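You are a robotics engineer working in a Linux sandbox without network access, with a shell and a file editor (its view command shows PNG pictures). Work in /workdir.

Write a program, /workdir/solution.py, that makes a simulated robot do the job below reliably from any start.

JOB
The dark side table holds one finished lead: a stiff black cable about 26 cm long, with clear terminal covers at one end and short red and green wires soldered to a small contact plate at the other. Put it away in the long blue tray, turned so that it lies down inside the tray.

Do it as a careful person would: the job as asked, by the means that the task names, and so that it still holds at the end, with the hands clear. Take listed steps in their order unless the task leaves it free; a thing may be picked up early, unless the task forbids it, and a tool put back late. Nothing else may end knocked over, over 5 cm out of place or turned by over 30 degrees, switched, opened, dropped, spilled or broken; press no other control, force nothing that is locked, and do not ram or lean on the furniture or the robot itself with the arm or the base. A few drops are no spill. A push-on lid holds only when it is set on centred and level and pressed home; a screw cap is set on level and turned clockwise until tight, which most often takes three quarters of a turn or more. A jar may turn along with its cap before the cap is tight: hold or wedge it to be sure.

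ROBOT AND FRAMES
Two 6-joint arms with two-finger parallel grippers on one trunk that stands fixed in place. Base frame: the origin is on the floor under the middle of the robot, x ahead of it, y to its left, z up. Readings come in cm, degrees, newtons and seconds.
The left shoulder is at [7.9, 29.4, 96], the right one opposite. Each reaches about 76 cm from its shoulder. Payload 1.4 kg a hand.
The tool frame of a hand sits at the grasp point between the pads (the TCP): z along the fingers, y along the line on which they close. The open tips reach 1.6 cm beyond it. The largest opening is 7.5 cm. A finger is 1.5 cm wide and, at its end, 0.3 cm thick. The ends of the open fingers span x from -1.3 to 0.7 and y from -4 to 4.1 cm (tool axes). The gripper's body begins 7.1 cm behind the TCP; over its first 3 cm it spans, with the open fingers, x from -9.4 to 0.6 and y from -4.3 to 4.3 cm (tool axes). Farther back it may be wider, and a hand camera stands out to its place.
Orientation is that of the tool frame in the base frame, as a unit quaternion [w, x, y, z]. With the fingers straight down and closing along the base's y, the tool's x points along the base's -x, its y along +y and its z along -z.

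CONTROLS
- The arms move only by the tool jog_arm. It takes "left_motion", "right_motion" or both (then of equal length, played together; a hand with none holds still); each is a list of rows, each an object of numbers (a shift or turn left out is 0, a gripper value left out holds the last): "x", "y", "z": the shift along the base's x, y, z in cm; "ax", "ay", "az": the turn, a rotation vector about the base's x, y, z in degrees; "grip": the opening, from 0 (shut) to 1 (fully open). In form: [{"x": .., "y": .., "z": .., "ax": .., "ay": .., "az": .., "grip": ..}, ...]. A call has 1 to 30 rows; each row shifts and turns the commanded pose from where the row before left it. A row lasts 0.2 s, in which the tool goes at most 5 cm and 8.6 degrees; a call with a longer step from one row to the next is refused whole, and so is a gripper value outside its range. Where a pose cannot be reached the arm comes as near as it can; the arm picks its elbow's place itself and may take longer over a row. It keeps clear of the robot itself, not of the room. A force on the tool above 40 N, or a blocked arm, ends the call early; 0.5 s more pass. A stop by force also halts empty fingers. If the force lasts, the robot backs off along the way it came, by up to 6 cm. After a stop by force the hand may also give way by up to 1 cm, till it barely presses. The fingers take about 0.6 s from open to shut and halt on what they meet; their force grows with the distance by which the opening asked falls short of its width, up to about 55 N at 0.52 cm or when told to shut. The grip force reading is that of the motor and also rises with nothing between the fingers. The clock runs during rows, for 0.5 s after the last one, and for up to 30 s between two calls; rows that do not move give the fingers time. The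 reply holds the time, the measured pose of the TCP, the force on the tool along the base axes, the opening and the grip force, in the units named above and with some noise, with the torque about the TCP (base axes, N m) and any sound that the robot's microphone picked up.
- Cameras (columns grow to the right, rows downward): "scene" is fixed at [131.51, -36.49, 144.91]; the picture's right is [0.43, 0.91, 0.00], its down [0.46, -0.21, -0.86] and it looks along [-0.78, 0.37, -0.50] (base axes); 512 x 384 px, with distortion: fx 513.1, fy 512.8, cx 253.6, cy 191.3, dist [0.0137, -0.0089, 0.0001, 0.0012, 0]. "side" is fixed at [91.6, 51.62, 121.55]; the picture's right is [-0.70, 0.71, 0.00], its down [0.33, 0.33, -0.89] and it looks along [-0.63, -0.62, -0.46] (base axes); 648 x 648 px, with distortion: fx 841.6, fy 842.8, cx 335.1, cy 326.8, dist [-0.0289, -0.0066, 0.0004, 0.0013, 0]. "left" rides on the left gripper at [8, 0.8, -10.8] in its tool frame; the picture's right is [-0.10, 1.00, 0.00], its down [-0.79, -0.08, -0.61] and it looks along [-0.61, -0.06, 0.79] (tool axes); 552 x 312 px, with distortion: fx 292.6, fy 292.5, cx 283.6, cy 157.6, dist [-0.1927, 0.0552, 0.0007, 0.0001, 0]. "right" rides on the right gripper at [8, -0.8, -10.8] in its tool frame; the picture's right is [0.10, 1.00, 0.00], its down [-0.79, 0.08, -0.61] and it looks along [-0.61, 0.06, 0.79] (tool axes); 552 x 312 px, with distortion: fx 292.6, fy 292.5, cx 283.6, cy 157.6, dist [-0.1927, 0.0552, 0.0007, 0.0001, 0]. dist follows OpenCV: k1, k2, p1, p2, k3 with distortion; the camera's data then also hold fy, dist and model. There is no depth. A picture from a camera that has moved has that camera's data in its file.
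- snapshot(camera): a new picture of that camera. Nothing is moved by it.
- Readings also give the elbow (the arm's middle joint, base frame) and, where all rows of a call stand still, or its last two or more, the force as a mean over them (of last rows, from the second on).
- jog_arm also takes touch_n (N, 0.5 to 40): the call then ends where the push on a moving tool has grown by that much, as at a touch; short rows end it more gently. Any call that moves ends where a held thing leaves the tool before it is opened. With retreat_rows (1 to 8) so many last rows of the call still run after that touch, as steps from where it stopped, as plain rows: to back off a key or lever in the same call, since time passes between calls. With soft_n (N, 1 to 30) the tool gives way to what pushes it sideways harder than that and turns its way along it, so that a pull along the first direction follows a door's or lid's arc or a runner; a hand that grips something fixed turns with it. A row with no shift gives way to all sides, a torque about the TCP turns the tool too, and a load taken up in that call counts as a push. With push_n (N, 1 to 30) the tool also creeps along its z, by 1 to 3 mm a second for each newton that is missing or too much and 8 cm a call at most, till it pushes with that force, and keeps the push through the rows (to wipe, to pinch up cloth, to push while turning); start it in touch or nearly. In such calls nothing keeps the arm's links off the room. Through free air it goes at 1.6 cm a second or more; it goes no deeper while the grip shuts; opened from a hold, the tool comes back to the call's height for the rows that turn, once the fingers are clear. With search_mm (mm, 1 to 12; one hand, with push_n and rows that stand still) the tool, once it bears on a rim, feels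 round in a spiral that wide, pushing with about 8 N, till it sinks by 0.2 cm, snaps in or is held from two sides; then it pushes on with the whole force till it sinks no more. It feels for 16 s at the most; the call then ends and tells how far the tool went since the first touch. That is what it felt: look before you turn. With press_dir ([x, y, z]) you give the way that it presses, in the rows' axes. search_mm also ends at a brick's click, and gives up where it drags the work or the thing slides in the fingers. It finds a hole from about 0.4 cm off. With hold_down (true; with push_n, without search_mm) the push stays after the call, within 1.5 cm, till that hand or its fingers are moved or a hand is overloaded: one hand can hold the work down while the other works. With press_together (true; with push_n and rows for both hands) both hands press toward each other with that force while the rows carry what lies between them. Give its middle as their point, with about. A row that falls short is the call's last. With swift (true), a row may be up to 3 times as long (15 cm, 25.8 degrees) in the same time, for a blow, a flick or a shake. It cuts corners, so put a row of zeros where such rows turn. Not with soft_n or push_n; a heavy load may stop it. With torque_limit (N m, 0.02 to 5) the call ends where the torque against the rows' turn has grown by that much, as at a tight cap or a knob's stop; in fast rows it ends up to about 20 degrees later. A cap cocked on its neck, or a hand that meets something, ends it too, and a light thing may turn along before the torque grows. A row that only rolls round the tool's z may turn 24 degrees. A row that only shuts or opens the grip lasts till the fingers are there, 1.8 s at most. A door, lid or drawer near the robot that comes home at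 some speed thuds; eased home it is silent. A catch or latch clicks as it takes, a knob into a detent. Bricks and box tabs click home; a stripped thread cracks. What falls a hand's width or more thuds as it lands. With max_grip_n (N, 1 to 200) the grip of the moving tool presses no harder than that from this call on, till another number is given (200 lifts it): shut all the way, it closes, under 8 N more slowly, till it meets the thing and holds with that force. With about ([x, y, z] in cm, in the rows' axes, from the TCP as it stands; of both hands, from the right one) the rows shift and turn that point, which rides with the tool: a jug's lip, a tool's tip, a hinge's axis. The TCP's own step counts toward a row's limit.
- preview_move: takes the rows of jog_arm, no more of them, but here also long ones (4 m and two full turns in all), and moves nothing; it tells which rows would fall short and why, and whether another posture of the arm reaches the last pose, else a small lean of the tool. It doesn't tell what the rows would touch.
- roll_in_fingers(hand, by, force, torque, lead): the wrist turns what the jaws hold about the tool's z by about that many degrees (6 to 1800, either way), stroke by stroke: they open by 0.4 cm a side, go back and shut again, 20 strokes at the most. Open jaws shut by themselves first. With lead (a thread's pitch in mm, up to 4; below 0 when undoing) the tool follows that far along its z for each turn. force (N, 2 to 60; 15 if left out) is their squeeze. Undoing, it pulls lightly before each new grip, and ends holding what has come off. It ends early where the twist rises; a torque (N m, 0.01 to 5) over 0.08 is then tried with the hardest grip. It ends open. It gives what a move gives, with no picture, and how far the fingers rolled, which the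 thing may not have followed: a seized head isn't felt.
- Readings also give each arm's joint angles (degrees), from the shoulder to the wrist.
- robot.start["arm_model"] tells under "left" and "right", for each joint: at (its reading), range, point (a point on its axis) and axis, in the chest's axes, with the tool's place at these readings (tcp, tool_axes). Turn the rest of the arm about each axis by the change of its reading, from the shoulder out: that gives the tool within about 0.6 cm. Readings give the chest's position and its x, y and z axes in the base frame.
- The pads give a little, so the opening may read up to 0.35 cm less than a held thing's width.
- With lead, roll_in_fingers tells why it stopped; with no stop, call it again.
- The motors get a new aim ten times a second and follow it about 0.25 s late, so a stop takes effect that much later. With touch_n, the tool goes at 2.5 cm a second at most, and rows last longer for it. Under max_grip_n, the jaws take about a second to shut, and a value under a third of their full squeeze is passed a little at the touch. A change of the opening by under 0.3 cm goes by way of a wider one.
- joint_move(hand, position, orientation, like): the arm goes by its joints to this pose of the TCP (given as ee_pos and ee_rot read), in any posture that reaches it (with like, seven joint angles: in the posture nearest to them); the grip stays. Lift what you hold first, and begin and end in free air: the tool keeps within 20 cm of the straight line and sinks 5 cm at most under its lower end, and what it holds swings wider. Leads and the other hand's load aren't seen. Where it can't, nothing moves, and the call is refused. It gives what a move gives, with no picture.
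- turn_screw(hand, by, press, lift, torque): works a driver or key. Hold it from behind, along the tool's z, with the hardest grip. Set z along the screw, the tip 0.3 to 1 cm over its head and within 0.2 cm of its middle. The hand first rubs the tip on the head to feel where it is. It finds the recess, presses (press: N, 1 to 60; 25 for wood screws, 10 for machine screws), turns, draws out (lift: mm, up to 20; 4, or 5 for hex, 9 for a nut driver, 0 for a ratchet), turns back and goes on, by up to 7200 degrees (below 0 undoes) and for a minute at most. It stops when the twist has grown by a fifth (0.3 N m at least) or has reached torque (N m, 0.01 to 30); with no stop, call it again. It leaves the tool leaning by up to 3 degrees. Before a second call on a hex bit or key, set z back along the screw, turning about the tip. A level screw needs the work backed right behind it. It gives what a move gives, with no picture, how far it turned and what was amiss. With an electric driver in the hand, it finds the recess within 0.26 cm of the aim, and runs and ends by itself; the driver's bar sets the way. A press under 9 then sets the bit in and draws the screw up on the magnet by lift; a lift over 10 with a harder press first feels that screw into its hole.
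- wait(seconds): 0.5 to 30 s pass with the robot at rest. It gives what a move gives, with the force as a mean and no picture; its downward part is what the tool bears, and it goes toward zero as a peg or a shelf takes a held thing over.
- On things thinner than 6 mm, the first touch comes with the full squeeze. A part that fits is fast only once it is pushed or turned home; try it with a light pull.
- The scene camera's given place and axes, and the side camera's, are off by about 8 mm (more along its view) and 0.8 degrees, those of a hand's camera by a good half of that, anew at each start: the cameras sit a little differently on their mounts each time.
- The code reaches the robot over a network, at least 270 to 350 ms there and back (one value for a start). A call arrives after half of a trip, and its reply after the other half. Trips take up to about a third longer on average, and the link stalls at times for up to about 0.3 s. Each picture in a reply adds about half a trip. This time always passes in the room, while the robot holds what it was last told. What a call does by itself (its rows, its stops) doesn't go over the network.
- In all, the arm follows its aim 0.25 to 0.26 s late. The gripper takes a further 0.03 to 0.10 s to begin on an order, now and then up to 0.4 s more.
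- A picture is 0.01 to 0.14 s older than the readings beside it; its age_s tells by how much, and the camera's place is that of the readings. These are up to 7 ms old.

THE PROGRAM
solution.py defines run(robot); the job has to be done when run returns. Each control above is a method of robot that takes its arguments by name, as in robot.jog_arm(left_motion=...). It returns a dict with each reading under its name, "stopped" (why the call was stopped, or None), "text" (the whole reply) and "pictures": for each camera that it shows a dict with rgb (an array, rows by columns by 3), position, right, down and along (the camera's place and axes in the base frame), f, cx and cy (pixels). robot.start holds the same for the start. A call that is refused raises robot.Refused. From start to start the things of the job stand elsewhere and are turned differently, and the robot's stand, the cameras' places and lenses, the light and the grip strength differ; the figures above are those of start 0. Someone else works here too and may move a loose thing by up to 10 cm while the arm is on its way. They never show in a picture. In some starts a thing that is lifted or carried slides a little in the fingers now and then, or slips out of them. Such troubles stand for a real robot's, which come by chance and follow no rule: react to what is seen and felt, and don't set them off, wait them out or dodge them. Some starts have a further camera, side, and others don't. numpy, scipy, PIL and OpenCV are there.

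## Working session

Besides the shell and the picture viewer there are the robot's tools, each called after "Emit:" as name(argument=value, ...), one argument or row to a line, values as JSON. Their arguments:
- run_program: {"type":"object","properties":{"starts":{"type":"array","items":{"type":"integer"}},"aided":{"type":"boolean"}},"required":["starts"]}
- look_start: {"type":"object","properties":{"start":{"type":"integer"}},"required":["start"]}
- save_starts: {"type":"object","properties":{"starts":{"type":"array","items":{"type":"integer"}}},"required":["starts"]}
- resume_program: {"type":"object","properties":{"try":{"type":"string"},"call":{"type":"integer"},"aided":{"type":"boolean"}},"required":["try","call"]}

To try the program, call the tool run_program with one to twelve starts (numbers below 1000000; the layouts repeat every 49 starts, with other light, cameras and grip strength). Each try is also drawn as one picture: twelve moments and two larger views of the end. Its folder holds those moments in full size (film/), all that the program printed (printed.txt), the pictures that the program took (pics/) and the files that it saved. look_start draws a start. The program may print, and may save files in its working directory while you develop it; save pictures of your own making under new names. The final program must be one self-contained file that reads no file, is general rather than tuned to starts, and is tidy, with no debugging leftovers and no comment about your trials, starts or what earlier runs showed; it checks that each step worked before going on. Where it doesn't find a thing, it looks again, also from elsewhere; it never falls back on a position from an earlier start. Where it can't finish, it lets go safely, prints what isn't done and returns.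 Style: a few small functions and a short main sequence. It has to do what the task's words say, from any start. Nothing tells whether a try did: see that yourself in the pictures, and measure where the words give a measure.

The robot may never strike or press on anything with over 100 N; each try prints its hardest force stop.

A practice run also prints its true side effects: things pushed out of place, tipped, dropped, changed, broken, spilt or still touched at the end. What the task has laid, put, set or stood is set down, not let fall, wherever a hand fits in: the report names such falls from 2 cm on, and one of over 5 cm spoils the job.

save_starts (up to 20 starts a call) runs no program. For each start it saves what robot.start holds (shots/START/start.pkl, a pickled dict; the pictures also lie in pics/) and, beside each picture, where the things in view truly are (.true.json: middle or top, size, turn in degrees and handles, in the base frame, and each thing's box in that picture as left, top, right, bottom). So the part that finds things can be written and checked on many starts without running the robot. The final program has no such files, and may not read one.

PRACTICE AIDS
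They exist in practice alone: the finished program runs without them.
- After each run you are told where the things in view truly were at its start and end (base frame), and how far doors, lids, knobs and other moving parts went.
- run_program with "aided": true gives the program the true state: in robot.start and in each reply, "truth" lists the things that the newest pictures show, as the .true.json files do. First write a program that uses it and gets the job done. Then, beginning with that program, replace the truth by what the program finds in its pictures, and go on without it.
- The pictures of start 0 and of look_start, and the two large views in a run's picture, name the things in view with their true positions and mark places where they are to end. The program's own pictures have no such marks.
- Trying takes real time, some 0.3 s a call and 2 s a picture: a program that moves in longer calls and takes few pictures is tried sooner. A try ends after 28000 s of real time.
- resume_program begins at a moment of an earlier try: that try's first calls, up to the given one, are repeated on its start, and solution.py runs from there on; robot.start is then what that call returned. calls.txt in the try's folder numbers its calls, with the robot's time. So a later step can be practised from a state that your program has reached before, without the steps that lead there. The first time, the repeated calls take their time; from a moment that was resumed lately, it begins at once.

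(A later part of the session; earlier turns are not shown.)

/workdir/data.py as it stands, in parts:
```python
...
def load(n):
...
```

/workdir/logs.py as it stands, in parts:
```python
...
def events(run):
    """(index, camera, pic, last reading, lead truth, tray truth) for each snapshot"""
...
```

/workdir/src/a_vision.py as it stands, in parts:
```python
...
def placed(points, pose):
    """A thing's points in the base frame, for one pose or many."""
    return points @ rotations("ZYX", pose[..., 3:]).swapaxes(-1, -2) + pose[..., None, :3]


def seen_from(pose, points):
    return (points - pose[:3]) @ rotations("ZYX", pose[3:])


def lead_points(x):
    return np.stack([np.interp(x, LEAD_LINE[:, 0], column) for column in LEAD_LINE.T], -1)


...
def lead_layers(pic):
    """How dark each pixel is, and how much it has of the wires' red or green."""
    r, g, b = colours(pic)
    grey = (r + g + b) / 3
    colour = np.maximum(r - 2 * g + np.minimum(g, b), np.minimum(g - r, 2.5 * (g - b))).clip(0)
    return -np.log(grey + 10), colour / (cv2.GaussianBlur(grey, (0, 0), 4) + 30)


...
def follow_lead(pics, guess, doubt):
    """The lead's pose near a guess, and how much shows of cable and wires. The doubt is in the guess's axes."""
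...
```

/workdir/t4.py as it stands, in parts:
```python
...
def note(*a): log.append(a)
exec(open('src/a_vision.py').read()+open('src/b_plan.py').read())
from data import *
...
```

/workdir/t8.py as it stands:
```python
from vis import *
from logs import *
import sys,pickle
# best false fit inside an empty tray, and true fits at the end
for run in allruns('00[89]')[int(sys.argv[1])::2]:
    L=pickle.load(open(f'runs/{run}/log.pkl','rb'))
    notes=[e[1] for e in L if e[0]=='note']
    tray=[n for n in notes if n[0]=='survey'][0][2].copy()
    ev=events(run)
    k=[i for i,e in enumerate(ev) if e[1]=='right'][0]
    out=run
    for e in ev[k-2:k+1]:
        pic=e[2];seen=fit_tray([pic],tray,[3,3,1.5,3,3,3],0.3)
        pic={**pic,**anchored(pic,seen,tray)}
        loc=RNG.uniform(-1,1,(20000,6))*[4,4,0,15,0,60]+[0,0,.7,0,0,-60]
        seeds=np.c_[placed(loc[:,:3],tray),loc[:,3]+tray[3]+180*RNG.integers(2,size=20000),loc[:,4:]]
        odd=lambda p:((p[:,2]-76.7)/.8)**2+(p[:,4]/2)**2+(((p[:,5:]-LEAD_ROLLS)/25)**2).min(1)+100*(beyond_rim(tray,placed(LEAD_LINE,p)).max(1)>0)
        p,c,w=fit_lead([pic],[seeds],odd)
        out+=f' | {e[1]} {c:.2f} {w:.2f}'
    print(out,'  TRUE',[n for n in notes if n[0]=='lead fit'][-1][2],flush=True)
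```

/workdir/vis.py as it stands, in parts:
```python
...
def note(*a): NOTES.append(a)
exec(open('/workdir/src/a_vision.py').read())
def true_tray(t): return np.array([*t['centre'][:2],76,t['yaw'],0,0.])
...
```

Emit:
run_program(
  starts=[34,39,40,41,42,44],
  aided=true,
)

```text
start 34: the program ran to its end; ended at 165 s after 81 calls; force stops 0; side effects: soldered lead was let fall 5 cm into its place; picture: runs/012_start34/film.png
truly, at the start (base frame, cm): soldered lead middle [44.4, -5.6, 77.1], turned 29.0 degrees; done tray top [57.1, -13.8, 76.4], turned -140.0 degrees; spare notched contact plate middle [45.5, -41.0, 85.7], turned -135.0 degrees; rubber grommet middle [40.5, -45.9, 85.5], turned -135.0 degrees; blue finished-work tray middle [57.1, -13.8, 78.0], turned -140.0 degrees; top left small parts cabinet drawer middle [53.2, -39.5, 87.0], slid to 0.0 (shut 0.0, open 12.5); top second small parts cabinet drawer middle [48.6, -44.0, 87.0], slid to 0.0 (shut 0.0, open 12.5); spare notched contact plate middle [48.3, -43.8, 85.7], turned -110.0 degrees; rubber grommet middle [43.4, -47.1, 85.5], turned -135.0 degrees; top third small parts cabinet drawer middle [44.0, -48.6, 87.0], slid to 0.0 (shut 0.0, open 12.5); sponge middle [31.8, -31.8, 63.6]; second left small parts cabinet drawer middle [53.2, -39.5, 79.7], slid to 0.0 (shut 0.0, open 12.5); second second small parts cabinet drawer middle [48.6, -44.0, 79.7], slid to 0.0 (shut 0.0, open 12.5); rubber grommet middle [44.5, -49.9, 85.5], turned -135.0 degrees; spare notched contact plate middle [51.2, -46.6, 85.7], turned -85.0 degrees; top right small parts cabinet drawer middle [39.5, -53.2, 87.0], slid to 0.0 (shut 0.0, open 12.5)
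truly, at the end (base frame, cm): soldered lead middle [57.6, -13.6, 77.6], turned 34.0 degrees; done tray top [56.9, -13.2, 76.4], turned -140.0 degrees; rubber grommet middle [40.5, -45.9, 85.5], turned -135.0 degrees; rubber grommet middle [43.4, -47.1, 85.5], turned -135.0 degrees; top second small parts cabinet drawer middle [48.6, -44.0, 87.0], slid to 0.0 (shut 0.0, open 12.5); top third small parts cabinet drawer middle [44.0, -48.6, 87.0], slid to 0.0 (shut 0.0, open 12.5); top left small parts cabinet drawer middle [53.2, -39.5, 87.0], slid to 0.0 (shut 0.0, open 12.5); top right small parts cabinet drawer middle [39.5, -53.2, 87.0], slid to 0.0 (shut 0.0, open 12.5); second second small parts cabinet drawer middle [48.6, -44.0, 79.7], slid to 0.0 (shut 0.0, open 12.5); second third small parts cabinet drawer middle [44.0, -48.6, 79.7], slid to 0.0 (shut 0.0, open 12.5); second left small parts cabinet drawer middle [53.2, -39.5, 79.7], slid to 0.0 (shut 0.0, open 12.5); second right small parts cabinet drawer middle [39.5, -53.2, 79.7], slid to 0.0 (shut 0.0, open 12.5); sponge middle [31.8, -31.8, 63.6]; blue finished-work tray middle [56.9, -13.2, 78.0], turned -140.0 degrees; third second small parts cabinet drawer middle [48.6, -44.0, 72.4], slid to 0.0 (shut 0.0, open 12.5); third third small parts cabinet drawer middle [44.0, -48.6, 72.4], slid to 0.0 (shut 0.0, open 12.5)
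truly, parts that move: top left small parts cabinet drawer slides from 0 (shut) to 125 (open) mm: 0 at the start, 0 to 0 on the way, 0 at the end; top second small parts cabinet drawer slides from 0 (shut) to 125 (open) mm: 0 at the start, 0 to 0 on the way, 0 at the end; top third small parts cabinet drawer slides from 0 (shut) to 125 (open) mm: 0 at the start, 0 to 0 on the way, 0 at the end; second left small parts cabinet drawer slides from 0 (shut) to 125 (open) mm: 0 at the start, 0 to 0 on the way, 0 at the end; second second small parts cabinet drawer slides from 0 (shut) to 125 (open) mm: 0 at the start, 0 to 0 on the way, 0 at the end; top right small parts cabinet drawer slides from 0 (shut) to 125 (open) mm: 0 at the start, 0 to 0 on the way, 0 at the end; second third small parts cabinet drawer slides from 0 (shut) to 125 (open) mm: 0 at the start, 0 to 0 on the way, 0 at the end; second right small parts cabinet drawer slides from 0 (shut) to 125 (open) mm: 0 at the start, 0 to 0 on the way, 0 at the end
The lead lies in the tray.

start 39: the program ran to its end; ended at 146 s after 72 calls; force stops 0; side effects: none; picture: runs/012_start39/film.png
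truly, at the start (base frame, cm): soldered lead middle [52.9, 4.6, 77.2], turned 63.0 degrees; done tray top [59.0, -8.8, 76.4], turned -135.0 degrees; spare notched contact plate middle [42.0, -37.4, 85.7], turned -135.0 degrees; top left small parts cabinet drawer middle [49.6, -35.9, 87.0], slid to 0.0 (shut 0.0, open 12.5); top second small parts cabinet drawer middle [45.1, -40.5, 87.0], slid to 0.0 (shut 0.0, open 12.5); spare notched contact plate middle [44.8, -40.3, 85.7], turned -110.0 degrees; rubber grommet middle [37.0, -42.4, 85.5], turned -135.0 degrees; rubber grommet middle [39.8, -43.5, 85.5], turned -135.0 degrees; second left small parts cabinet drawer middle [49.6, -35.9, 79.7], slid to 0.0 (shut 0.0, open 12.5); top third small parts cabinet drawer middle [40.5, -45.1, 87.0], slid to 0.0 (shut 0.0, open 12.5); second second small parts cabinet drawer middle [45.1, -40.5, 79.7], slid to 0.0 (shut 0.0, open 12.5); second third small parts cabinet drawer middle [40.5, -45.1, 79.7], slid to 0.0 (shut 0.0, open 12.5); blue finished-work tray middle [59.0, -8.8, 78.0], turned -135.0 degrees; top right small parts cabinet drawer middle [35.9, -49.6, 87.0], slid to 0.0 (shut 0.0, open 12.5); third left small parts cabinet drawer middle [49.6, -35.9, 72.4], slid to 0.0 (shut 0.0, open 12.5); third second small parts cabinet drawer middle [45.1, -40.5, 72.4], slid to 0.0 (shut 0.0, open 12.5)
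truly, at the end (base frame, cm): soldered lead middle [58.6, -8.8, 77.7], turned 52.0 degrees; done tray top [58.9, -8.4, 76.4], turned -135.0 degrees; spare notched contact plate middle [42.0, -37.4, 85.7], turned -135.0 degrees; rubber grommet middle [37.0, -42.4, 85.5], turned -135.0 degrees; rubber grommet middle [39.8, -43.5, 85.5], turned -135.0 degrees; top second small parts cabinet drawer middle [45.1, -40.5, 87.0], slid to 0.0 (shut 0.0, open 12.5); top third small parts cabinet drawer middle [40.5, -45.1, 87.0], slid to 0.0 (shut 0.0, open 12.5); top left small parts cabinet drawer middle [49.6, -35.9, 87.0], slid to 0.0 (shut 0.0, open 12.5); top right small parts cabinet drawer middle [35.9, -49.6, 87.0], slid to 0.0 (shut 0.0, open 12.5); second second small parts cabinet drawer middle [45.1, -40.5, 79.7], slid to 0.0 (shut 0.0, open 12.5); second third small parts cabinet drawer middle [40.5, -45.1, 79.7], slid to 0.0 (shut 0.0, open 12.5); second left small parts cabinet drawer middle [49.6, -35.9, 79.7], slid to 0.0 (shut 0.0, open 12.5); second right small parts cabinet drawer middle [35.9, -49.6, 79.7], slid to 0.0 (shut 0.0, open 12.5); sponge middle [28.3, -28.3, 63.6]; third second small parts cabinet drawer middle [45.1, -40.5, 72.4], slid to 0.0 (shut 0.0, open 12.5); third third small parts cabinet drawer middle [40.5, -45.1, 72.4], slid to 0.0 (shut 0.0, open 12.5)
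truly, parts that move: top left small parts cabinet drawer slides from 0 (shut) to 125 (open) mm: 0 at the start, 0 to 0 on the way, 0 at the end; top second small parts cabinet drawer slides from 0 (shut) to 125 (open) mm: 0 at the start, 0 to 0 on the way, 0 at the end; second left small parts cabinet drawer slides from 0 (shut) to 125 (open) mm: 0 at the start, 0 to 0 on the way, 0 at the end; top third small parts cabinet drawer slides from 0 (shut) to 125 (open) mm: 0 at the start, 0 to 0 on the way, 0 at the end; second second small parts cabinet drawer slides from 0 (shut) to 125 (open) mm: 0 at the start, 0 to 0 on the way, 0 at the end; second third small parts cabinet drawer slides from 0 (shut) to 125 (open) mm: 0 at the start, 0 to 0 on the way, 0 at the end; top right small parts cabinet drawer slides from 0 (shut) to 125 (open) mm: 0 at the start, 0 to 0 on the way, 0 at the end; third left small parts cabinet drawer slides from 0 (shut) to 125 (open) mm: 0 at the start, 0 to 0 on the way, 0 at the end
The lead lies in the tray.

start 40: the program ran to its end; ended at 150 s after 73 calls; force stops 0; side effects: none; picture: runs/012_start40/film.png
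truly, at the start (base frame, cm): soldered lead middle [43.8, -0.7, 77.2], turned 25.0 degrees; done tray top [55.5, -12.4, 76.4], turned -135.0 degrees; spare notched contact plate middle [38.4, -41.0, 85.7], turned -135.0 degrees; top left small parts cabinet drawer middle [46.1, -39.5, 87.0], slid to 0.0 (shut 0.0, open 12.5); blue finished-work tray middle [55.5, -12.4, 78.0], turned -135.0 degrees; top second small parts cabinet drawer middle [41.5, -44.0, 87.0], slid to 0.0 (shut 0.0, open 12.5); spare notched contact plate middle [41.3, -43.8, 85.7], turned -110.0 degrees; second left small parts cabinet drawer middle [46.1, -39.5, 79.7], slid to 0.0 (shut 0.0, open 12.5); second second small parts cabinet drawer middle [41.5, -44.0, 79.7], slid to 0.0 (shut 0.0, open 12.5); top third small parts cabinet drawer middle [37.0, -48.6, 87.0], slid to 0.0 (shut 0.0, open 12.5); third left small parts cabinet drawer middle [46.1, -39.5, 72.4], slid to 0.0 (shut 0.0, open 12.5); second third small parts cabinet drawer middle [37.0, -48.6, 79.7], slid to 0.0 (shut 0.0, open 12.5); third second small parts cabinet drawer middle [41.5, -44.0, 72.4], slid to 0.0 (shut 0.0, open 12.5); sponge middle [24.7, -31.8, 63.6]; top right small parts cabinet drawer middle [32.4, -53.2, 87.0], slid to 0.0 (shut 0.0, open 12.5); third third small parts cabinet drawer middle [37.0, -48.6, 72.4], slid to 0.0 (shut 0.0, open 12.5)
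truly, at the end (base frame, cm): soldered lead middle [55.9, -13.1, 77.6], turned 40.0 degrees; done tray top [55.2, -12.5, 76.4], turned -135.0 degrees; spare notched contact plate middle [38.4, -41.0, 85.7], turned -135.0 degrees; rubber grommet middle [33.5, -45.9, 85.5], turned -135.0 degrees; top left small parts cabinet drawer middle [46.1, -39.5, 87.0], slid to 0.0 (shut 0.0, open 12.5); top second small parts cabinet drawer middle [41.5, -44.0, 87.0], slid to 0.0 (shut 0.0, open 12.5); spare notched contact plate middle [41.3, -43.8, 85.7], turned -110.0 degrees; rubber grommet middle [36.3, -47.1, 85.5], turned -135.0 degrees; top third small parts cabinet drawer middle [37.0, -48.6, 87.0], slid to 0.0 (shut 0.0, open 12.5); top right small parts cabinet drawer middle [32.4, -53.2, 87.0], slid to 0.0 (shut 0.0, open 12.5); second left small parts cabinet drawer middle [46.1, -39.5, 79.7], slid to 0.0 (shut 0.0, open 12.5); second second small parts cabinet drawer middle [41.5, -44.0, 79.7], slid to 0.0 (shut 0.0, open 12.5); second third small parts cabinet drawer middle [37.0, -48.6, 79.7], slid to 0.0 (shut 0.0, open 12.5); second right small parts cabinet drawer middle [32.4, -53.2, 79.7], slid to 0.0 (shut 0.0, open 12.5); third left small parts cabinet drawer middle [46.1, -39.5, 72.4], slid to 0.0 (shut 0.0, open 12.5); third second small parts cabinet drawer middle [41.5, -44.0, 72.4], slid to 0.0 (shut 0.0, open 12.5)
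truly, parts that move: top left small parts cabinet drawer slides from 0 (shut) to 125 (open) mm: 0 at the start, 0 to 0 on the way, 0 at the end; top second small parts cabinet drawer slides from 0 (shut) to 125 (open) mm: 0 at the start, 0 to 0 on the way, 0 at the end; second left small parts cabinet drawer slides from 0 (shut) to 125 (open) mm: 0 at the start, 0 to 0 on the way, 0 at the end; second second small parts cabinet drawer slides from 0 (shut) to 125 (open) mm: 0 at the start, 0 to 0 on the way, 0 at the end; top third small parts cabinet drawer slides from 0 (shut) to 125 (open) mm: 0 at the start, 0 to 0 on the way, 0 at the end; third left small parts cabinet drawer slides from 0 (shut) to 125 (open) mm: 0 at the start, 0 to 0 on the way, 0 at the end; second third small parts cabinet drawer slides from 0 (shut) to 125 (open) mm: 0 at the start, 0 to 0 on the way, 0 at the end; third second small parts cabinet drawer slides from 0 (shut) to 125 (open) mm: 0 at the start, 0 to 0 on the way, 0 at the end
The lead lies in the tray.

start 41: the program ran to its end; ended at 251 s after 129 calls; force stops 0; side effects: none; picture: runs/012_start41/film.png
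truly, at the start (base frame, cm): soldered lead middle [43.9, 0.5, 77.2], turned -153.0 degrees; done tray top [59.0, -8.8, 76.4], turned -135.0 degrees; spare notched contact plate middle [42.0, -37.4, 85.7], turned -135.0 degrees; top left small parts cabinet drawer middle [49.6, -35.9, 87.0], slid to 0.0 (shut 0.0, open 12.5); rubber grommet middle [37.0, -42.4, 85.5], turned -135.0 degrees; top second small parts cabinet drawer middle [45.1, -40.5, 87.0], slid to 0.0 (shut 0.0, open 12.5); spare notched contact plate middle [44.8, -40.3, 85.7], turned -110.0 degrees; rubber grommet middle [39.8, -43.5, 85.5], turned -135.0 degrees; top third small parts cabinet drawer middle [40.5, -45.1, 87.0], slid to 0.0 (shut 0.0, open 12.5); second left small parts cabinet drawer middle [49.6, -35.9, 79.7], slid to 0.0 (shut 0.0, open 12.5); second second small parts cabinet drawer middle [45.1, -40.5, 79.7], slid to 0.0 (shut 0.0, open 12.5); blue finished-work tray middle [59.0, -8.8, 78.0], turned -135.0 degrees; sponge middle [28.3, -28.3, 63.6]; second third small parts cabinet drawer middle [40.5, -45.1, 79.7], slid to 0.0 (shut 0.0, open 12.5); top right small parts cabinet drawer middle [35.9, -49.6, 87.0], slid to 0.0 (shut 0.0, open 12.5); third left small parts cabinet drawer middle [49.6, -35.9, 72.4], slid to 0.0 (shut 0.0, open 12.5)
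truly, at the end (base frame, cm): soldered lead middle [61.0, -10.7, 77.7], turned -137.0 degrees; done tray top [60.5, -9.9, 76.4], turned -140.0 degrees; spare notched contact plate middle [42.0, -37.4, 85.7], turned -135.0 degrees; rubber grommet middle [37.0, -42.4, 85.5], turned -135.0 degrees; rubber grommet middle [39.8, -43.5, 85.5], turned -135.0 degrees; top second small parts cabinet drawer middle [45.1, -40.5, 87.0], slid to 0.0 (shut 0.0, open 12.5); top third small parts cabinet drawer middle [40.5, -45.1, 87.0], slid to 0.0 (shut 0.0, open 12.5); spare notched contact plate middle [44.8, -40.3, 85.7], turned -110.0 degrees; top left small parts cabinet drawer middle [49.6, -35.9, 87.0], slid to 0.0 (shut 0.0, open 12.5); top right small parts cabinet drawer middle [35.9, -49.6, 87.0], slid to 0.0 (shut 0.0, open 12.5); second second small parts cabinet drawer middle [45.1, -40.5, 79.7], slid to 0.0 (shut 0.0, open 12.5); second third small parts cabinet drawer middle [40.5, -45.1, 79.7], slid to 0.0 (shut 0.0, open 12.5); second left small parts cabinet drawer middle [49.6, -35.9, 79.7], slid to 0.0 (shut 0.0, open 12.5); second right small parts cabinet drawer middle [35.9, -49.6, 79.7], slid to 0.0 (shut 0.0, open 12.5); sponge middle [28.3, -28.3, 63.6]; third second small parts cabinet drawer middle [45.1, -40.5, 72.4], slid to 0.0 (shut 0.0, open 12.5)
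truly, parts that move: top left small parts cabinet drawer slides from 0 (shut) to 125 (open) mm: 0 at the start, 0 to 0 on the way, 0 at the end; top second small parts cabinet drawer slides from 0 (shut) to 125 (open) mm: 0 at the start, 0 to 0 on the way, 0 at the end; top third small parts cabinet drawer slides from 0 (shut) to 125 (open) mm: 0 at the start, 0 to 0 on the way, 0 at the end; second left small parts cabinet drawer slides from 0 (shut) to 125 (open) mm: 0 at the start, 0 to 0 on the way, 0 at the end; second second small parts cabinet drawer slides from 0 (shut) to 125 (open) mm: 0 at the start, 0 to 0 on the way, 0 at the end; second third small parts cabinet drawer slides from 0 (shut) to 125 (open) mm: 0 at the start, 0 to 0 on the way, 0 at the end; top right small parts cabinet drawer slides from 0 (shut) to 125 (open) mm: 0 at the start, 0 to 0 on the way, 0 at the end; third left small parts cabinet drawer slides from 0 (shut) to 125 (open) mm: 0 at the start, 0 to 0 on the way, 0 at the end
The lead lies in the tray.

start 42: the program ran to its end; ended at 149 s after 71 calls; force stops 0; side effects: none; picture: runs/012_start42/film.png
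truly, at the start (base frame, cm): soldered lead middle [38.3, 0.9, 77.2], turned -97.0 degrees; done tray top [59.0, -8.8, 76.4], turned -135.0 degrees; spare notched contact plate middle [42.0, -37.4, 85.7], turned -135.0 degrees; top left small parts cabinet drawer middle [49.6, -35.9, 87.0], slid to 0.0 (shut 0.0, open 12.5); top second small parts cabinet drawer middle [45.1, -40.5, 87.0], slid to 0.0 (shut 0.0, open 12.5); spare notched contact plate middle [44.8, -40.3, 85.7], turned -110.0 degrees; rubber grommet middle [37.0, -42.4, 85.5], turned -135.0 degrees; second left small parts cabinet drawer middle [49.6, -35.9, 79.7], slid to 0.0 (shut 0.0, open 12.5); rubber grommet middle [39.8, -43.5, 85.5], turned -135.0 degrees; top third small parts cabinet drawer middle [40.5, -45.1, 87.0], slid to 0.0 (shut 0.0, open 12.5); second second small parts cabinet drawer middle [45.1, -40.5, 79.7], slid to 0.0 (shut 0.0, open 12.5); blue finished-work tray middle [59.0, -8.8, 78.0], turned -135.0 degrees; second third small parts cabinet drawer middle [40.5, -45.1, 79.7], slid to 0.0 (shut 0.0, open 12.5); third left small parts cabinet drawer middle [49.6, -35.9, 72.4], slid to 0.0 (shut 0.0, open 12.5); top right small parts cabinet drawer middle [35.9, -49.6, 87.0], slid to 0.0 (shut 0.0, open 12.5); third second small parts cabinet drawer middle [45.1, -40.5, 72.4], slid to 0.0 (shut 0.0, open 12.5)
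truly, at the end (base frame, cm): soldered lead middle [58.7, -7.8, 77.6], turned -142.0 degrees; done tray top [59.1, -8.8, 76.4], turned -135.0 degrees; spare notched contact plate middle [42.0, -37.4, 85.7], turned -135.0 degrees; rubber grommet middle [37.0, -42.4, 85.5], turned -135.0 degrees; rubber grommet middle [39.8, -43.5, 85.5], turned -135.0 degrees; top second small parts cabinet drawer middle [45.1, -40.5, 87.0], slid to 0.0 (shut 0.0, open 12.5); top third small parts cabinet drawer middle [40.5, -45.1, 87.0], slid to 0.0 (shut 0.0, open 12.5); spare notched contact plate middle [44.8, -40.3, 85.7], turned -110.0 degrees; top left small parts cabinet drawer middle [49.6, -35.9, 87.0], slid to 0.0 (shut 0.0, open 12.5); top right small parts cabinet drawer middle [35.9, -49.6, 87.0], slid to 0.0 (shut 0.0, open 12.5); second second small parts cabinet drawer middle [45.1, -40.5, 79.7], slid to 0.0 (shut 0.0, open 12.5); second third small parts cabinet drawer middle [40.5, -45.1, 79.7], slid to 0.0 (shut 0.0, open 12.5); second left small parts cabinet drawer middle [49.6, -35.9, 79.7], slid to 0.0 (shut 0.0, open 12.5); second right small parts cabinet drawer middle [35.9, -49.6, 79.7], slid to 0.0 (shut 0.0, open 12.5); sponge middle [28.3, -28.3, 63.6]; third second small parts cabinet drawer middle [45.1, -40.5, 72.4], slid to 0.0 (shut 0.0, open 12.5)
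truly, parts that move: top left small parts cabinet drawer slides from 0 (shut) to 125 (open) mm: 0 at the start, 0 to 0 on the way, 0 at the end; top second small parts cabinet drawer slides from 0 (shut) to 125 (open) mm: 0 at the start, 0 to 0 on the way, 0 at the end; second left small parts cabinet drawer slides from 0 (shut) to 125 (open) mm: 0 at the start, 0 to 0 on the way, 0 at the end; top third small parts cabinet drawer slides from 0 (shut) to 125 (open) mm: 0 at the start, 0 to 0 on the way, 0 at the end; second second small parts cabinet drawer slides from 0 (shut) to 125 (open) mm: 0 at the start, 0 to 0 on the way, 0 at the end; second third small parts cabinet drawer slides from 0 (shut) to 125 (open) mm: 0 at the start, 0 to 0 on the way, 0 at the end; third left small parts cabinet drawer slides from 0 (shut) to 125 (open) mm: 0 at the start, 0 to 0 on the way, 0 at the end; top right small parts cabinet drawer slides from 0 (shut) to 125 (open) mm: 0 at the start, 0 to 0 on the way, 0 at the end
The lead lies in the tray.

start 44: the program ran to its end; ended at 154 s after 74 calls; force stops 0; side effects: done lead was dropped, not set down; soldered lead was let fall 6 cm into its place; picture: runs/012_start44/film.png
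truly, at the start (base frame, cm): soldered lead middle [53.5, -1.6, 77.2], turned 74.0 degrees; done tray top [62.6, -12.4, 76.4], turned -135.0 degrees; spare notched contact plate middle [45.5, -41.0, 85.7], turned -135.0 degrees; top left small parts cabinet drawer middle [53.2, -39.5, 87.0], slid to 0.0 (shut 0.0, open 12.5); top second small parts cabinet drawer middle [48.6, -44.0, 87.0], slid to 0.0 (shut 0.0, open 12.5); spare notched contact plate middle [48.3, -43.8, 85.7], turned -110.0 degrees; sponge middle [31.8, -31.8, 63.6]; blue finished-work tray middle [62.6, -12.4, 78.0], turned -135.0 degrees; second left small parts cabinet drawer middle [53.2, -39.5, 79.7], slid to 0.0 (shut 0.0, open 12.5); top third small parts cabinet drawer middle [44.0, -48.6, 87.0], slid to 0.0 (shut 0.0, open 12.5); second second small parts cabinet drawer middle [48.6, -44.0, 79.7], slid to 0.0 (shut 0.0, open 12.5); spare notched contact plate middle [51.2, -46.6, 85.7], turned -85.0 degrees; second third small parts cabinet drawer middle [44.0, -48.6, 79.7], slid to 0.0 (shut 0.0, open 12.5); top right small parts cabinet drawer middle [39.5, -53.2, 87.0], slid to 0.0 (shut 0.0, open 12.5); third left small parts cabinet drawer middle [53.2, -39.5, 72.4], slid to 0.0 (shut 0.0, open 12.5); third second small parts cabinet drawer middle [48.6, -44.0, 72.4], slid to 0.0 (shut 0.0, open 12.5)
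truly, at the end (base frame, cm): soldered lead middle [63.5, -12.7, 77.6], turned 37.0 degrees; done tray top [62.8, -12.6, 76.4], turned -135.0 degrees; spare notched contact plate middle [45.5, -41.0, 85.7], turned -135.0 degrees; rubber grommet middle [40.5, -45.9, 85.5], turned -135.0 degrees; rubber grommet middle [43.4, -47.1, 85.5], turned -135.0 degrees; top second small parts cabinet drawer middle [48.6, -44.0, 87.0], slid to 0.0 (shut 0.0, open 12.5); spare notched contact plate middle [48.3, -43.8, 85.7], turned -110.0 degrees; top third small parts cabinet drawer middle [44.0, -48.6, 87.0], slid to 0.0 (shut 0.0, open 12.5); top left small parts cabinet drawer middle [53.2, -39.5, 87.0], slid to 0.0 (shut 0.0, open 12.5); top right small parts cabinet drawer middle [39.5, -53.2, 87.0], slid to 0.0 (shut 0.0, open 12.5); second second small parts cabinet drawer middle [48.6, -44.0, 79.7], slid to 0.0 (shut 0.0, open 12.5); second third small parts cabinet drawer middle [44.0, -48.6, 79.7], slid to 0.0 (shut 0.0, open 12.5); second left small parts cabinet drawer middle [53.2, -39.5, 79.7], slid to 0.0 (shut 0.0, open 12.5); second right small parts cabinet drawer middle [39.5, -53.2, 79.7], slid to 0.0 (shut 0.0, open 12.5); sponge middle [31.8, -31.8, 63.6]; third second small parts cabinet drawer middle [48.6, -44.0, 72.4], slid to 0.0 (shut 0.0, open 12.5)
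truly, parts that move: top left small parts cabinet drawer slides from 0 (shut) to 125 (open) mm: 0 at the start, 0 to 0 on the way, 0 at the end; top second small parts cabinet drawer slides from 0 (shut) to 125 (open) mm: 0 at the start, 0 to 0 on the way, 0 at the end; second left small parts cabinet drawer slides from 0 (shut) to 125 (open) mm: 0 at the start, 0 to 0 on the way, 0 at the end; top third small parts cabinet drawer slides from 0 (shut) to 125 (open) mm: 0 at the start, 0 to 0 on the way, 0 at the end; second second small parts cabinet drawer slides from 0 (shut) to 125 (open) mm: 0 at the start, 0 to 0 on the way, 0 at the end; second third small parts cabinet drawer slides from 0 (shut) to 125 (open) mm: 0 at the start, 0 to 0 on the way, 0 at the end; top right small parts cabinet drawer slides from 0 (shut) to 125 (open) mm: 0 at the start, 0 to 0 on the way, 0 at the end; third left small parts cabinet drawer slides from 0 (shut) to 125 (open) mm: 0 at the start, 0 to 0 on the way, 0 at the end
The lead lies in the tray.
```

```bash
cd /workdir && for r in 34 44 39 41; do echo "== $r"; grep -v -E '^(move|tray fit|lead fit|put|match)' runs/012_start$r/notes.txt | cut -c1-150 | sed -n '/INJECT/,$p'; done;  for r in 40 42; do echo "== $r"; grep -v -E '^(move|tray fit|lead fit|put|match)' runs/012_start$r/notes.txt | cut -c1-150 | sed -n '/INJECT/,$p' | head -4; done
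```

```text
== 34
INJECT drop 0.78
   TRUTH 29 ([55.2, -13.8, 77.6], 27.0, 54) ([57.0, -13.8, 78.0], -140.0, 0)
SETBACK the lead slipped out of the fingers
survey [ 55.  -12.1  76.3  31.1   0.   -3.2] [ 57.4 -13.2  76.   40.    0.    0. ]
plan direct 7.55 right [ 2.  1. 20.] [ 56.8 -11.2  76.3  26.   20.    5. ] [ 58.3 -11.9  76.7  34.9  20.   -5. ]
hover [-0.2  0.3 -0.8 -0.7 -3.8 -5. ] [ 1.7  1.  20. ] 0.50
hover [-0.2  0.  -1.5  6.2 -6.2 -5. ] [-0.8  1.  20. ] 0.71
touch [ 0.3  0.1  0.3 -0.5  1.  -0.5] 2.22
   TRUTH 52 ([55.3, -13.8, 77.6], 27.0, 55) ([57.1, -13.7, 78.0], -140.0, 0)
shut 0.46 [ 56.7 -10.8  77.   31.2  21.    4.6]
   TRUTH 55 ([54.4, -13.6, 83.0], 30.0, 54) ([56.8, -13.3, 78.0], -140.0, 0)
   TRUTH 57 ([56.7, -14.3, 84.3], 34.0, 44) ([56.8, -13.3, 78.0], -140.0, 0)
held [ 0.6  0.1 -0.1  3.1 -1.4 -0.1] [1.4 0.1 0.1] [ 2.  1. 20.] 0.68 0.56
   TRUTH 60 ([57.6, -12.8, 84.4], 37.0, 39) ([56.8, -13.3, 78.0], -140.0, 0)
   TRUTH 61 ([57.7, -12.8, 84.3], 37.0, 39) ([56.8, -13.3, 78.0], -140.0, 0)
held [ -0.2  -0.5  -0.2  -0.3  -0.6 -22.6] [1.9 0.1 0.3] [ 1.4  1.  20. ] 0.64 0.61
   TRUTH 63 ([56.3, -14.0, 82.9], 36.0, 44) ([56.8, -13.3, 78.0], -140.0, 0)
held [ 0.1  0.1  0.   2.9 -0.4  5.1] [ 1.8 -0.2 -0. ] [ 1.9  1.  20. ] 0.61 0.59
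   TRUTH 66 ([57.6, -12.9, 84.3], 37.0, 39) ([56.8, -13.3, 78.0], -140.0, 0)
held [  0.3  -0.2  -0.1  -0.1  -0.5 -19.8] [1.7 0.2 0.1] [ 1.8  1.  20. ] 0.62 0.61
touch [ 0.3  0.3  0.  -0.6  1.5 -0.3] 0.46
   TRUTH 75 ([57.2, -13.1, 78.1], 37.0, 39) ([56.9, -13.2, 78.0], -140.0, 0)
   TRUTH 79 ([57.6, -13.6, 77.6], 34.0, 54) ([56.9, -13.2, 78.0], -140.0, 0)
survey [ 58.  -11.2  76.3  38.5   0.    4.7] [ 58.3 -11.7  76.   40.    0.    0. ]
== 44
INJECT drop 0.78
   TRUTH 29 ([65.6, -13.8, 77.6], 38.0, 54) ([62.6, -12.4, 78.0], -135.0, 0)
SETBACK the lead slipped out of the fingers
survey [ 64.6 -13.   76.3  42.9   0.   13.2] [ 62.4 -12.8  76.   45.    0.    0. ]
plan direct 8.04 right [-3.  1. 24.] [ 62.4 -15.1  76.4  47.6  24.  -10. ] [ 59.9 -14.5  76.8  49.7  24.   -5. ]
hover [ 0.  -0.1 -0.6  1.3 -3.6 10. ] [-3.2  1.  24. ] 0.76
hover [ 0.  -0.1 -0.5  2.3 -7.3 10. ] [-4.9  1.  24. ] 0.99
touch [ 0.5  0.1 -0.1 -0.5  1.2 -0.9] 3.56
   TRUTH 53 ([65.7, -13.7, 77.6], 38.0, 55) ([62.7, -12.3, 78.0], -135.0, 0)
shut 0.48 [ 62.9 -15.1  76.3  50.8  25.  -10.6]
   TRUTH 56 ([64.9, -14.0, 83.1], 39.0, 50) ([62.8, -12.6, 78.0], -135.0, 0)
   TRUTH 58 ([64.2, -12.0, 83.0], 38.0, 50) ([62.8, -12.6, 78.0], -135.0, 0)
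held [-0.6 -0.2  0.  -3.9  0.4 -3.7] [-2.4 -0.5  0.1] [-3.  1. 24.] 0.69 0.65
touch [ 0.5  0.2 -0.3  0.1  1.1 -1.1] 0.48
   TRUTH 68 ([63.5, -12.7, 77.7], 38.0, 53) ([62.8, -12.6, 78.0], -135.0, 0)
   TRUTH 72 ([63.5, -12.7, 77.6], 37.0, 54) ([62.8, -12.6, 78.0], -135.0, 0)
survey [ 62.  -12.2  76.3  41.6   0.    5.9] [ 62.1 -13.2  76.   45.5   0.    0. ]
== 39
INJECT drop 0.73
   TRUTH 28 ([58.3, -5.5, 77.7], 54.0, 57) ([59.0, -8.8, 78.0], -135.0, 0)
SETBACK the lead slipped out of the fingers
survey [  59.8   -6.2   76.3   49.     0.  -115. ] [59.6 -8.9 76.  45.4  0.   0. ]
plan direct 6.64 right [-3.  1. 24.] [57.7 -8.4 76.3 44.6 24.   0. ] [ 57.9 -11.4  76.7  41.1  24.    0. ]
hover [-0.2  0.2  0.5 -2.8 -3.3  0. ] [-5.3  1.  24. ] 0.90
hover [ 0.3 -0.1  0.6  1.7 -6.   0. ] [-6.  1. 24.] 0.95
touch [ 0.6  0.1  0.2 -0.5  0.9 -0.7] 2.20
   TRUTH 52 ([58.4, -5.4, 77.7], 54.0, 57) ([59.2, -8.8, 78.0], -135.0, 0)
shut 0.50 [58.6 -8.1 76.9 43.1 25.9 -0.9]
   TRUTH 55 ([58.0, -6.1, 83.0], 55.0, 59) ([58.8, -8.5, 78.0], -135.0, 0)
   TRUTH 57 ([58.2, -9.0, 82.7], 52.0, 59) ([58.8, -8.5, 78.0], -135.0, 0)
held [-0.  -0.5  0.1  1.6  1.2 -1.6] [-2.6 -0.1  0.6] [-3.  1. 24.] 0.80 0.26
touch [ 0.7  0.2 -0.  -0.6  1.4 -0.6] 0.50
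   TRUTH 66 ([58.6, -8.7, 77.9], 53.0, 59) ([58.9, -8.4, 78.0], -135.0, 0)
   TRUTH 70 ([58.6, -8.8, 77.7], 52.0, 57) ([58.9, -8.4, 78.0], -135.0, 0)
survey [  60.6   -9.3   76.3   46.6    0.  -116.2] [59.5 -8.3 76.  45.4  0.   0. ]
== 41
INJECT drop 0.68
   TRUTH 29 ([53.4, -4.6, 77.3], -127.0, 57) ([59.0, -8.8, 78.0], -135.0, 0)
SETBACK the lead slipped out of the fingers
survey [ 53.1  -4.4  77.9 221.1   6.9 -93.6] [59.2 -9.  76.  45.1  0.   0. ]
plan direct 10.87 right [ 4. -1. 15.] [ 50.1  -7.2  77.8  44.9  21.9 -10. ] [ 56.1 -11.5  77.   48.9  15.   -5. ]
hover [ 1.1 -1.  -0.3  3.4 -2.8 10. ] [ 4.6 -1.  15. ] 0.80
hover [ 0.3 -0.3 -0.7 -2.3 -3.4 10. ] [ 4. -1. 15.] 0.80
touch [ 0.8  0.6  1.1  0.   2.2 -0.8] 2.19
   TRUTH 52 ([53.3, -4.5, 77.3], -128.0, 57) ([58.5, -8.9, 78.0], -135.0, 0)
shut 0.22 [51.1 -8.6 78.8 46.3 20.8 -9.7]
   TRUTH 55 ([53.0, -4.3, 77.3], -131.0, 57) ([58.3, -8.6, 85.4], -133.0, 13)
   TRUTH 57 ([53.0, -4.3, 77.3], -131.0, 57) ([62.8, -10.9, 83.4], -130.0, 10)
held [ 1.3  1.3 -0.1  0.6 -0.2 -2.1] [ 5.8 -0.4  0. ] [ 4. -1. 15.] 0.29 0.00
   TRUTH 60 ([53.0, -4.3, 77.3], -131.0, 57) ([62.7, -13.9, 82.0], -128.0, 10)
held [ 0.5  0.3 -0.1  0.4 -0.1 -2.9] [ 4.6 -0.4 -0.1] [ 4. -1. 15.] 0.30 0.00
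   TRUTH 63 ([53.0, -4.3, 77.3], -131.0, 57) ([63.4, -17.0, 81.9], -126.0, 10)
held [ 3.9  4.4  0.4  3.4  0.3 -0.4] [ 9.9  0.  -0.6] [ 4. -1. 15.] 0.49 0.00
   TRUTH 66 ([53.0, -4.3, 77.3], -131.0, 57) ([64.6, -20.1, 82.9], -123.0, 10)
held [3.2 4.1 0.2 3.6 1.  4.7] [ 9.2 -0.3 -0.5] [ 4. -1. 15.] 0.46 0.00
   TRUTH 69 ([53.0, -4.3, 77.3], -131.0, 57) ([66.0, -22.3, 83.7], -118.0, 9)
held [ 2.5  3.6 -0.   4.9  1.2 12.2] [ 8.4 -0.6 -0.6] [ 4. -1. 15.] 0.42 0.00
   TRUTH 72 ([53.0, -4.3, 77.3], -131.0, 57) ([67.2, -23.7, 82.8], -114.0, 12)
held [ 2.4  4.   0.1  3.2  0.3 -4.9] [ 8.7 -0.2 -0.5] [ 4. -1. 15.] 0.41 0.00
touch [ 0.2  0.3 -0.1 -0.3  0.9 -0.1] 0.22
   TRUTH 83 ([53.0, -4.3, 77.3], -131.0, 57) ([58.9, -7.9, 79.1], -133.0, 12)
SETBACK the lead could not be lined up with the tray
   TRUTH 87 ([53.0, -4.3, 77.3], -131.0, 57) ([59.1, -8.1, 78.0], -133.0, 0)
survey [ 52.1  -3.8  76.3 222.6   0.  -82.1] [59.  -8.1 76.  47.2  0.   0. ]
plan direct 10.65 right [ 3. -1. 20.] [ 49.9  -5.9  76.5  43.9  20.  -10. ] [ 56.7 -10.   76.9  48.5  20.   -5. ]
hover [-0.1  0.1 -0.4 -2.  -2.5 10. ] [ 3. -1. 20.] 0.62
hover [ 0.1 -0.1 -0.2  0.3 -3.3 10. ] [ 3.3 -1.  20. ] 0.76
touch [ 0.3  0.3  0.1 -0.4  0.7  0. ] 2.15
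shut 0.49 [ 50.2  -5.6  76.2  42.4  20.8 -10.2]
   TRUTH 108 ([52.5, -4.9, 83.3], -135.0, 49) ([60.4, -9.9, 78.0], -140.0, 0)
   TRUTH 110 ([59.5, -8.5, 84.3], -129.0, 53) ([60.4, -9.9, 78.0], -140.0, 0)
held [ 0.3 -0.7  0.3 -4.2 -1.8 -6.1] [ 2.8  0.1 -0.5] [ 3. -1. 20.] 0.83 0.70
   TRUTH 113 ([61.2, -10.4, 84.4], -137.0, 54) ([60.4, -9.9, 78.0], -140.0, 0)
held [  0.4  -0.3   0.4  -4.2  -2.  -10.1] [ 2.9  0.3 -0.2] [ 2.8 -1.  20. ] 0.83 0.55
touch [ 0.3  0.3 -0.3  0.1  0.7 -0.4] 0.45
   TRUTH 123 ([61.0, -10.6, 77.8], -137.0, 54) ([60.5, -9.9, 78.0], -140.0, 0)
   TRUTH 127 ([61.0, -10.7, 77.7], -137.0, 57) ([60.5, -9.9, 78.0], -140.0, 0)
survey [  59.9  -10.3   76.3  215.7    0.  -103.2] [ 60.4 -10.2  76.   40.5   0.    0. ]
== 40
INJECT drop 0.69
   TRUTH 29 ([50.0, -7.6, 77.2], 36.0, 55) ([55.5, -12.4, 78.0], -135.0, 0)
SETBACK the lead slipped out of the fingers
survey [ 50.2  -6.1  76.3  40.9   0.  -13.9] [ 56.4 -11.9  76.   45.    0.    0. ]
== 42
INJECT drop 0.71
   TRUTH 28 ([49.4, -2.6, 77.2], -149.0, 55) ([59.1, -8.9, 78.0], -135.0, 0)
SETBACK the lead slipped out of the fingers
survey [ 50.3  -3.3  76.3 215.1   0.   13. ] [59.2 -8.1 76.  44.4  0.   0. ]
```

```bash
cd /workdir && python3 - <<'EOF'
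def sub(f,a,b):
    s=open(f).read();assert s.count(a)==1,(f,a,s.count(a));open(f,'w').write(s.replace(a,b))
V,P,A='src/a_vision.py','src/b_plan.py','src/c_act.py'
sub(V,'''    """How dark each pixel is, and how much it has of the wires' red or green."""''','''    """How black each pixel is, not counting the tray's dark blue, and how much it has of the wires' red or green."""''')
sub(V,"return -np.log(grey + 10), colour /","return -np.log(grey + 10) - 2 * (b - r - 8).clip(0) / (grey + 10), colour /")
EOF
cat > t9.py <<'EOF'
from vis import *
from logs import *
import pickle
L=pickle.load(open('runs/012_start41/log.pkl','rb'))
notes=[e[1] for e in L if e[0]=='note']
sv=[n for n in notes if n[0]=='survey']
ev=events('012_start41')
print([(e[0],e[1]) for e in ev][:26])
for k,lead in ((sv[1][1],sv[1][1]),):
    hov=[e for e in ev if e[1]=='right' and 40<e[0]<51 and e[3]['right_opening']<3]
    for e in hov:
        for rep in range(2):
            s,c,w=follow_lead([e[2]],lead,[1.6,2,.9,3,3,15]);print(e[0],s,round(c,2),round(w,2),'lateral',seen_from(true_tray(e[5]),placed(lead_points([4.]),s))[0], 'truth',e[4]['centre'])
EOF
export OMP_NUM_THREADS=1; python3 t9.py;  python3 t8.py 0 > o1.txt & python3 t8.py 1 > o2.txt; wait; cat o1.txt o2.txt | cut -c1-75
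```

```text
[(3, 'scene'), (4, 'scene'), (6, 'scene'), (7, 'right'), (10, 'scene'), (11, 'right'), (13, 'scene'), (14, 'right'), (21, 'right'), (24, 'scene'), (29, 'scene'), (31, 'scene'), (35, 'scene'), (36, 'scene'), (38, 'scene'), (39, 'right'), (42, 'scene'), (43, 'right'), (45, 'scene'), (46, 'right'), (52, 'right'), (55, 'scene'), (57, 'scene'), (58, 'right'), (60, 'scene'), (61, 'right')]
43 [ 54.4  -4.9  77.5 224.8   4.5 -82.5] 0.79 0.02 lateral [ 4.6 -6.   1.5] truth [53.4, -4.6, 77.3]
43 [ 54.4  -4.9  77.5 224.8   4.4 -82.3] 0.79 0.01 lateral [ 4.5 -6.   1.5] truth [53.4, -4.6, 77.3]
46 [  52.7   -4.8   78.1  220.3    6.9 -100.3] 0.64 0.15 lateral [ 5.7 -7.5  2. ] truth [53.4, -4.6, 77.3]
46 [ 52.6  -4.9  78.2 220.3   7.2 -99.6] 0.64 0.15 lateral [ 5.7 -7.5  2. ] truth [53.4, -4.6, 77.3]
008_start3 | scene 0.19 0.00 | side 0.26 0.00 | right 0.16 0.00   TRUE [[98
008_start24 | scene 0.40 0.00 | side 0.43 0.00 | right 0.46 0.00   TRUE [[9
009_start124 | scene 0.53 0.00 | side 0.75 0.00 | right 0.69 0.00   TRUE [[
009_start126 | scene 0.46 0.00 | side 0.88 -0.01 | right 0.26 0.00   TRUE [
009_start128 | scene 0.10 0.00 | side 0.51 0.00 | right 0.20 0.00   TRUE [[
009_start130 | scene 0.33 0.00 | side 0.40 0.00 | right 0.17 0.00   TRUE [[
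008_start23 | scene 0.44 0.00 | side 0.18 0.00 | right 0.09 0.00   TRUE [[9
008_start25 | scene 0.46 0.00 | side 0.82 0.00 | right 0.68 0.00   TRUE [[9
009_start125 | scene 0.42 0.00 | side 0.71 0.00 | right 0.26 0.00   TRUE [[
009_start127 | scene 0.42 0.00 | side 0.30 0.00 | right 0.26 0.00   TRUE [[
009_start129 | scene 0.10 0.00 | side 0.14 0.02 | right 0.16 0.00   TRUE [[
009_start131 | scene 0.25 0.00 | side 0.34 0.00 | right 0.30 0.00   TRUE [[
```

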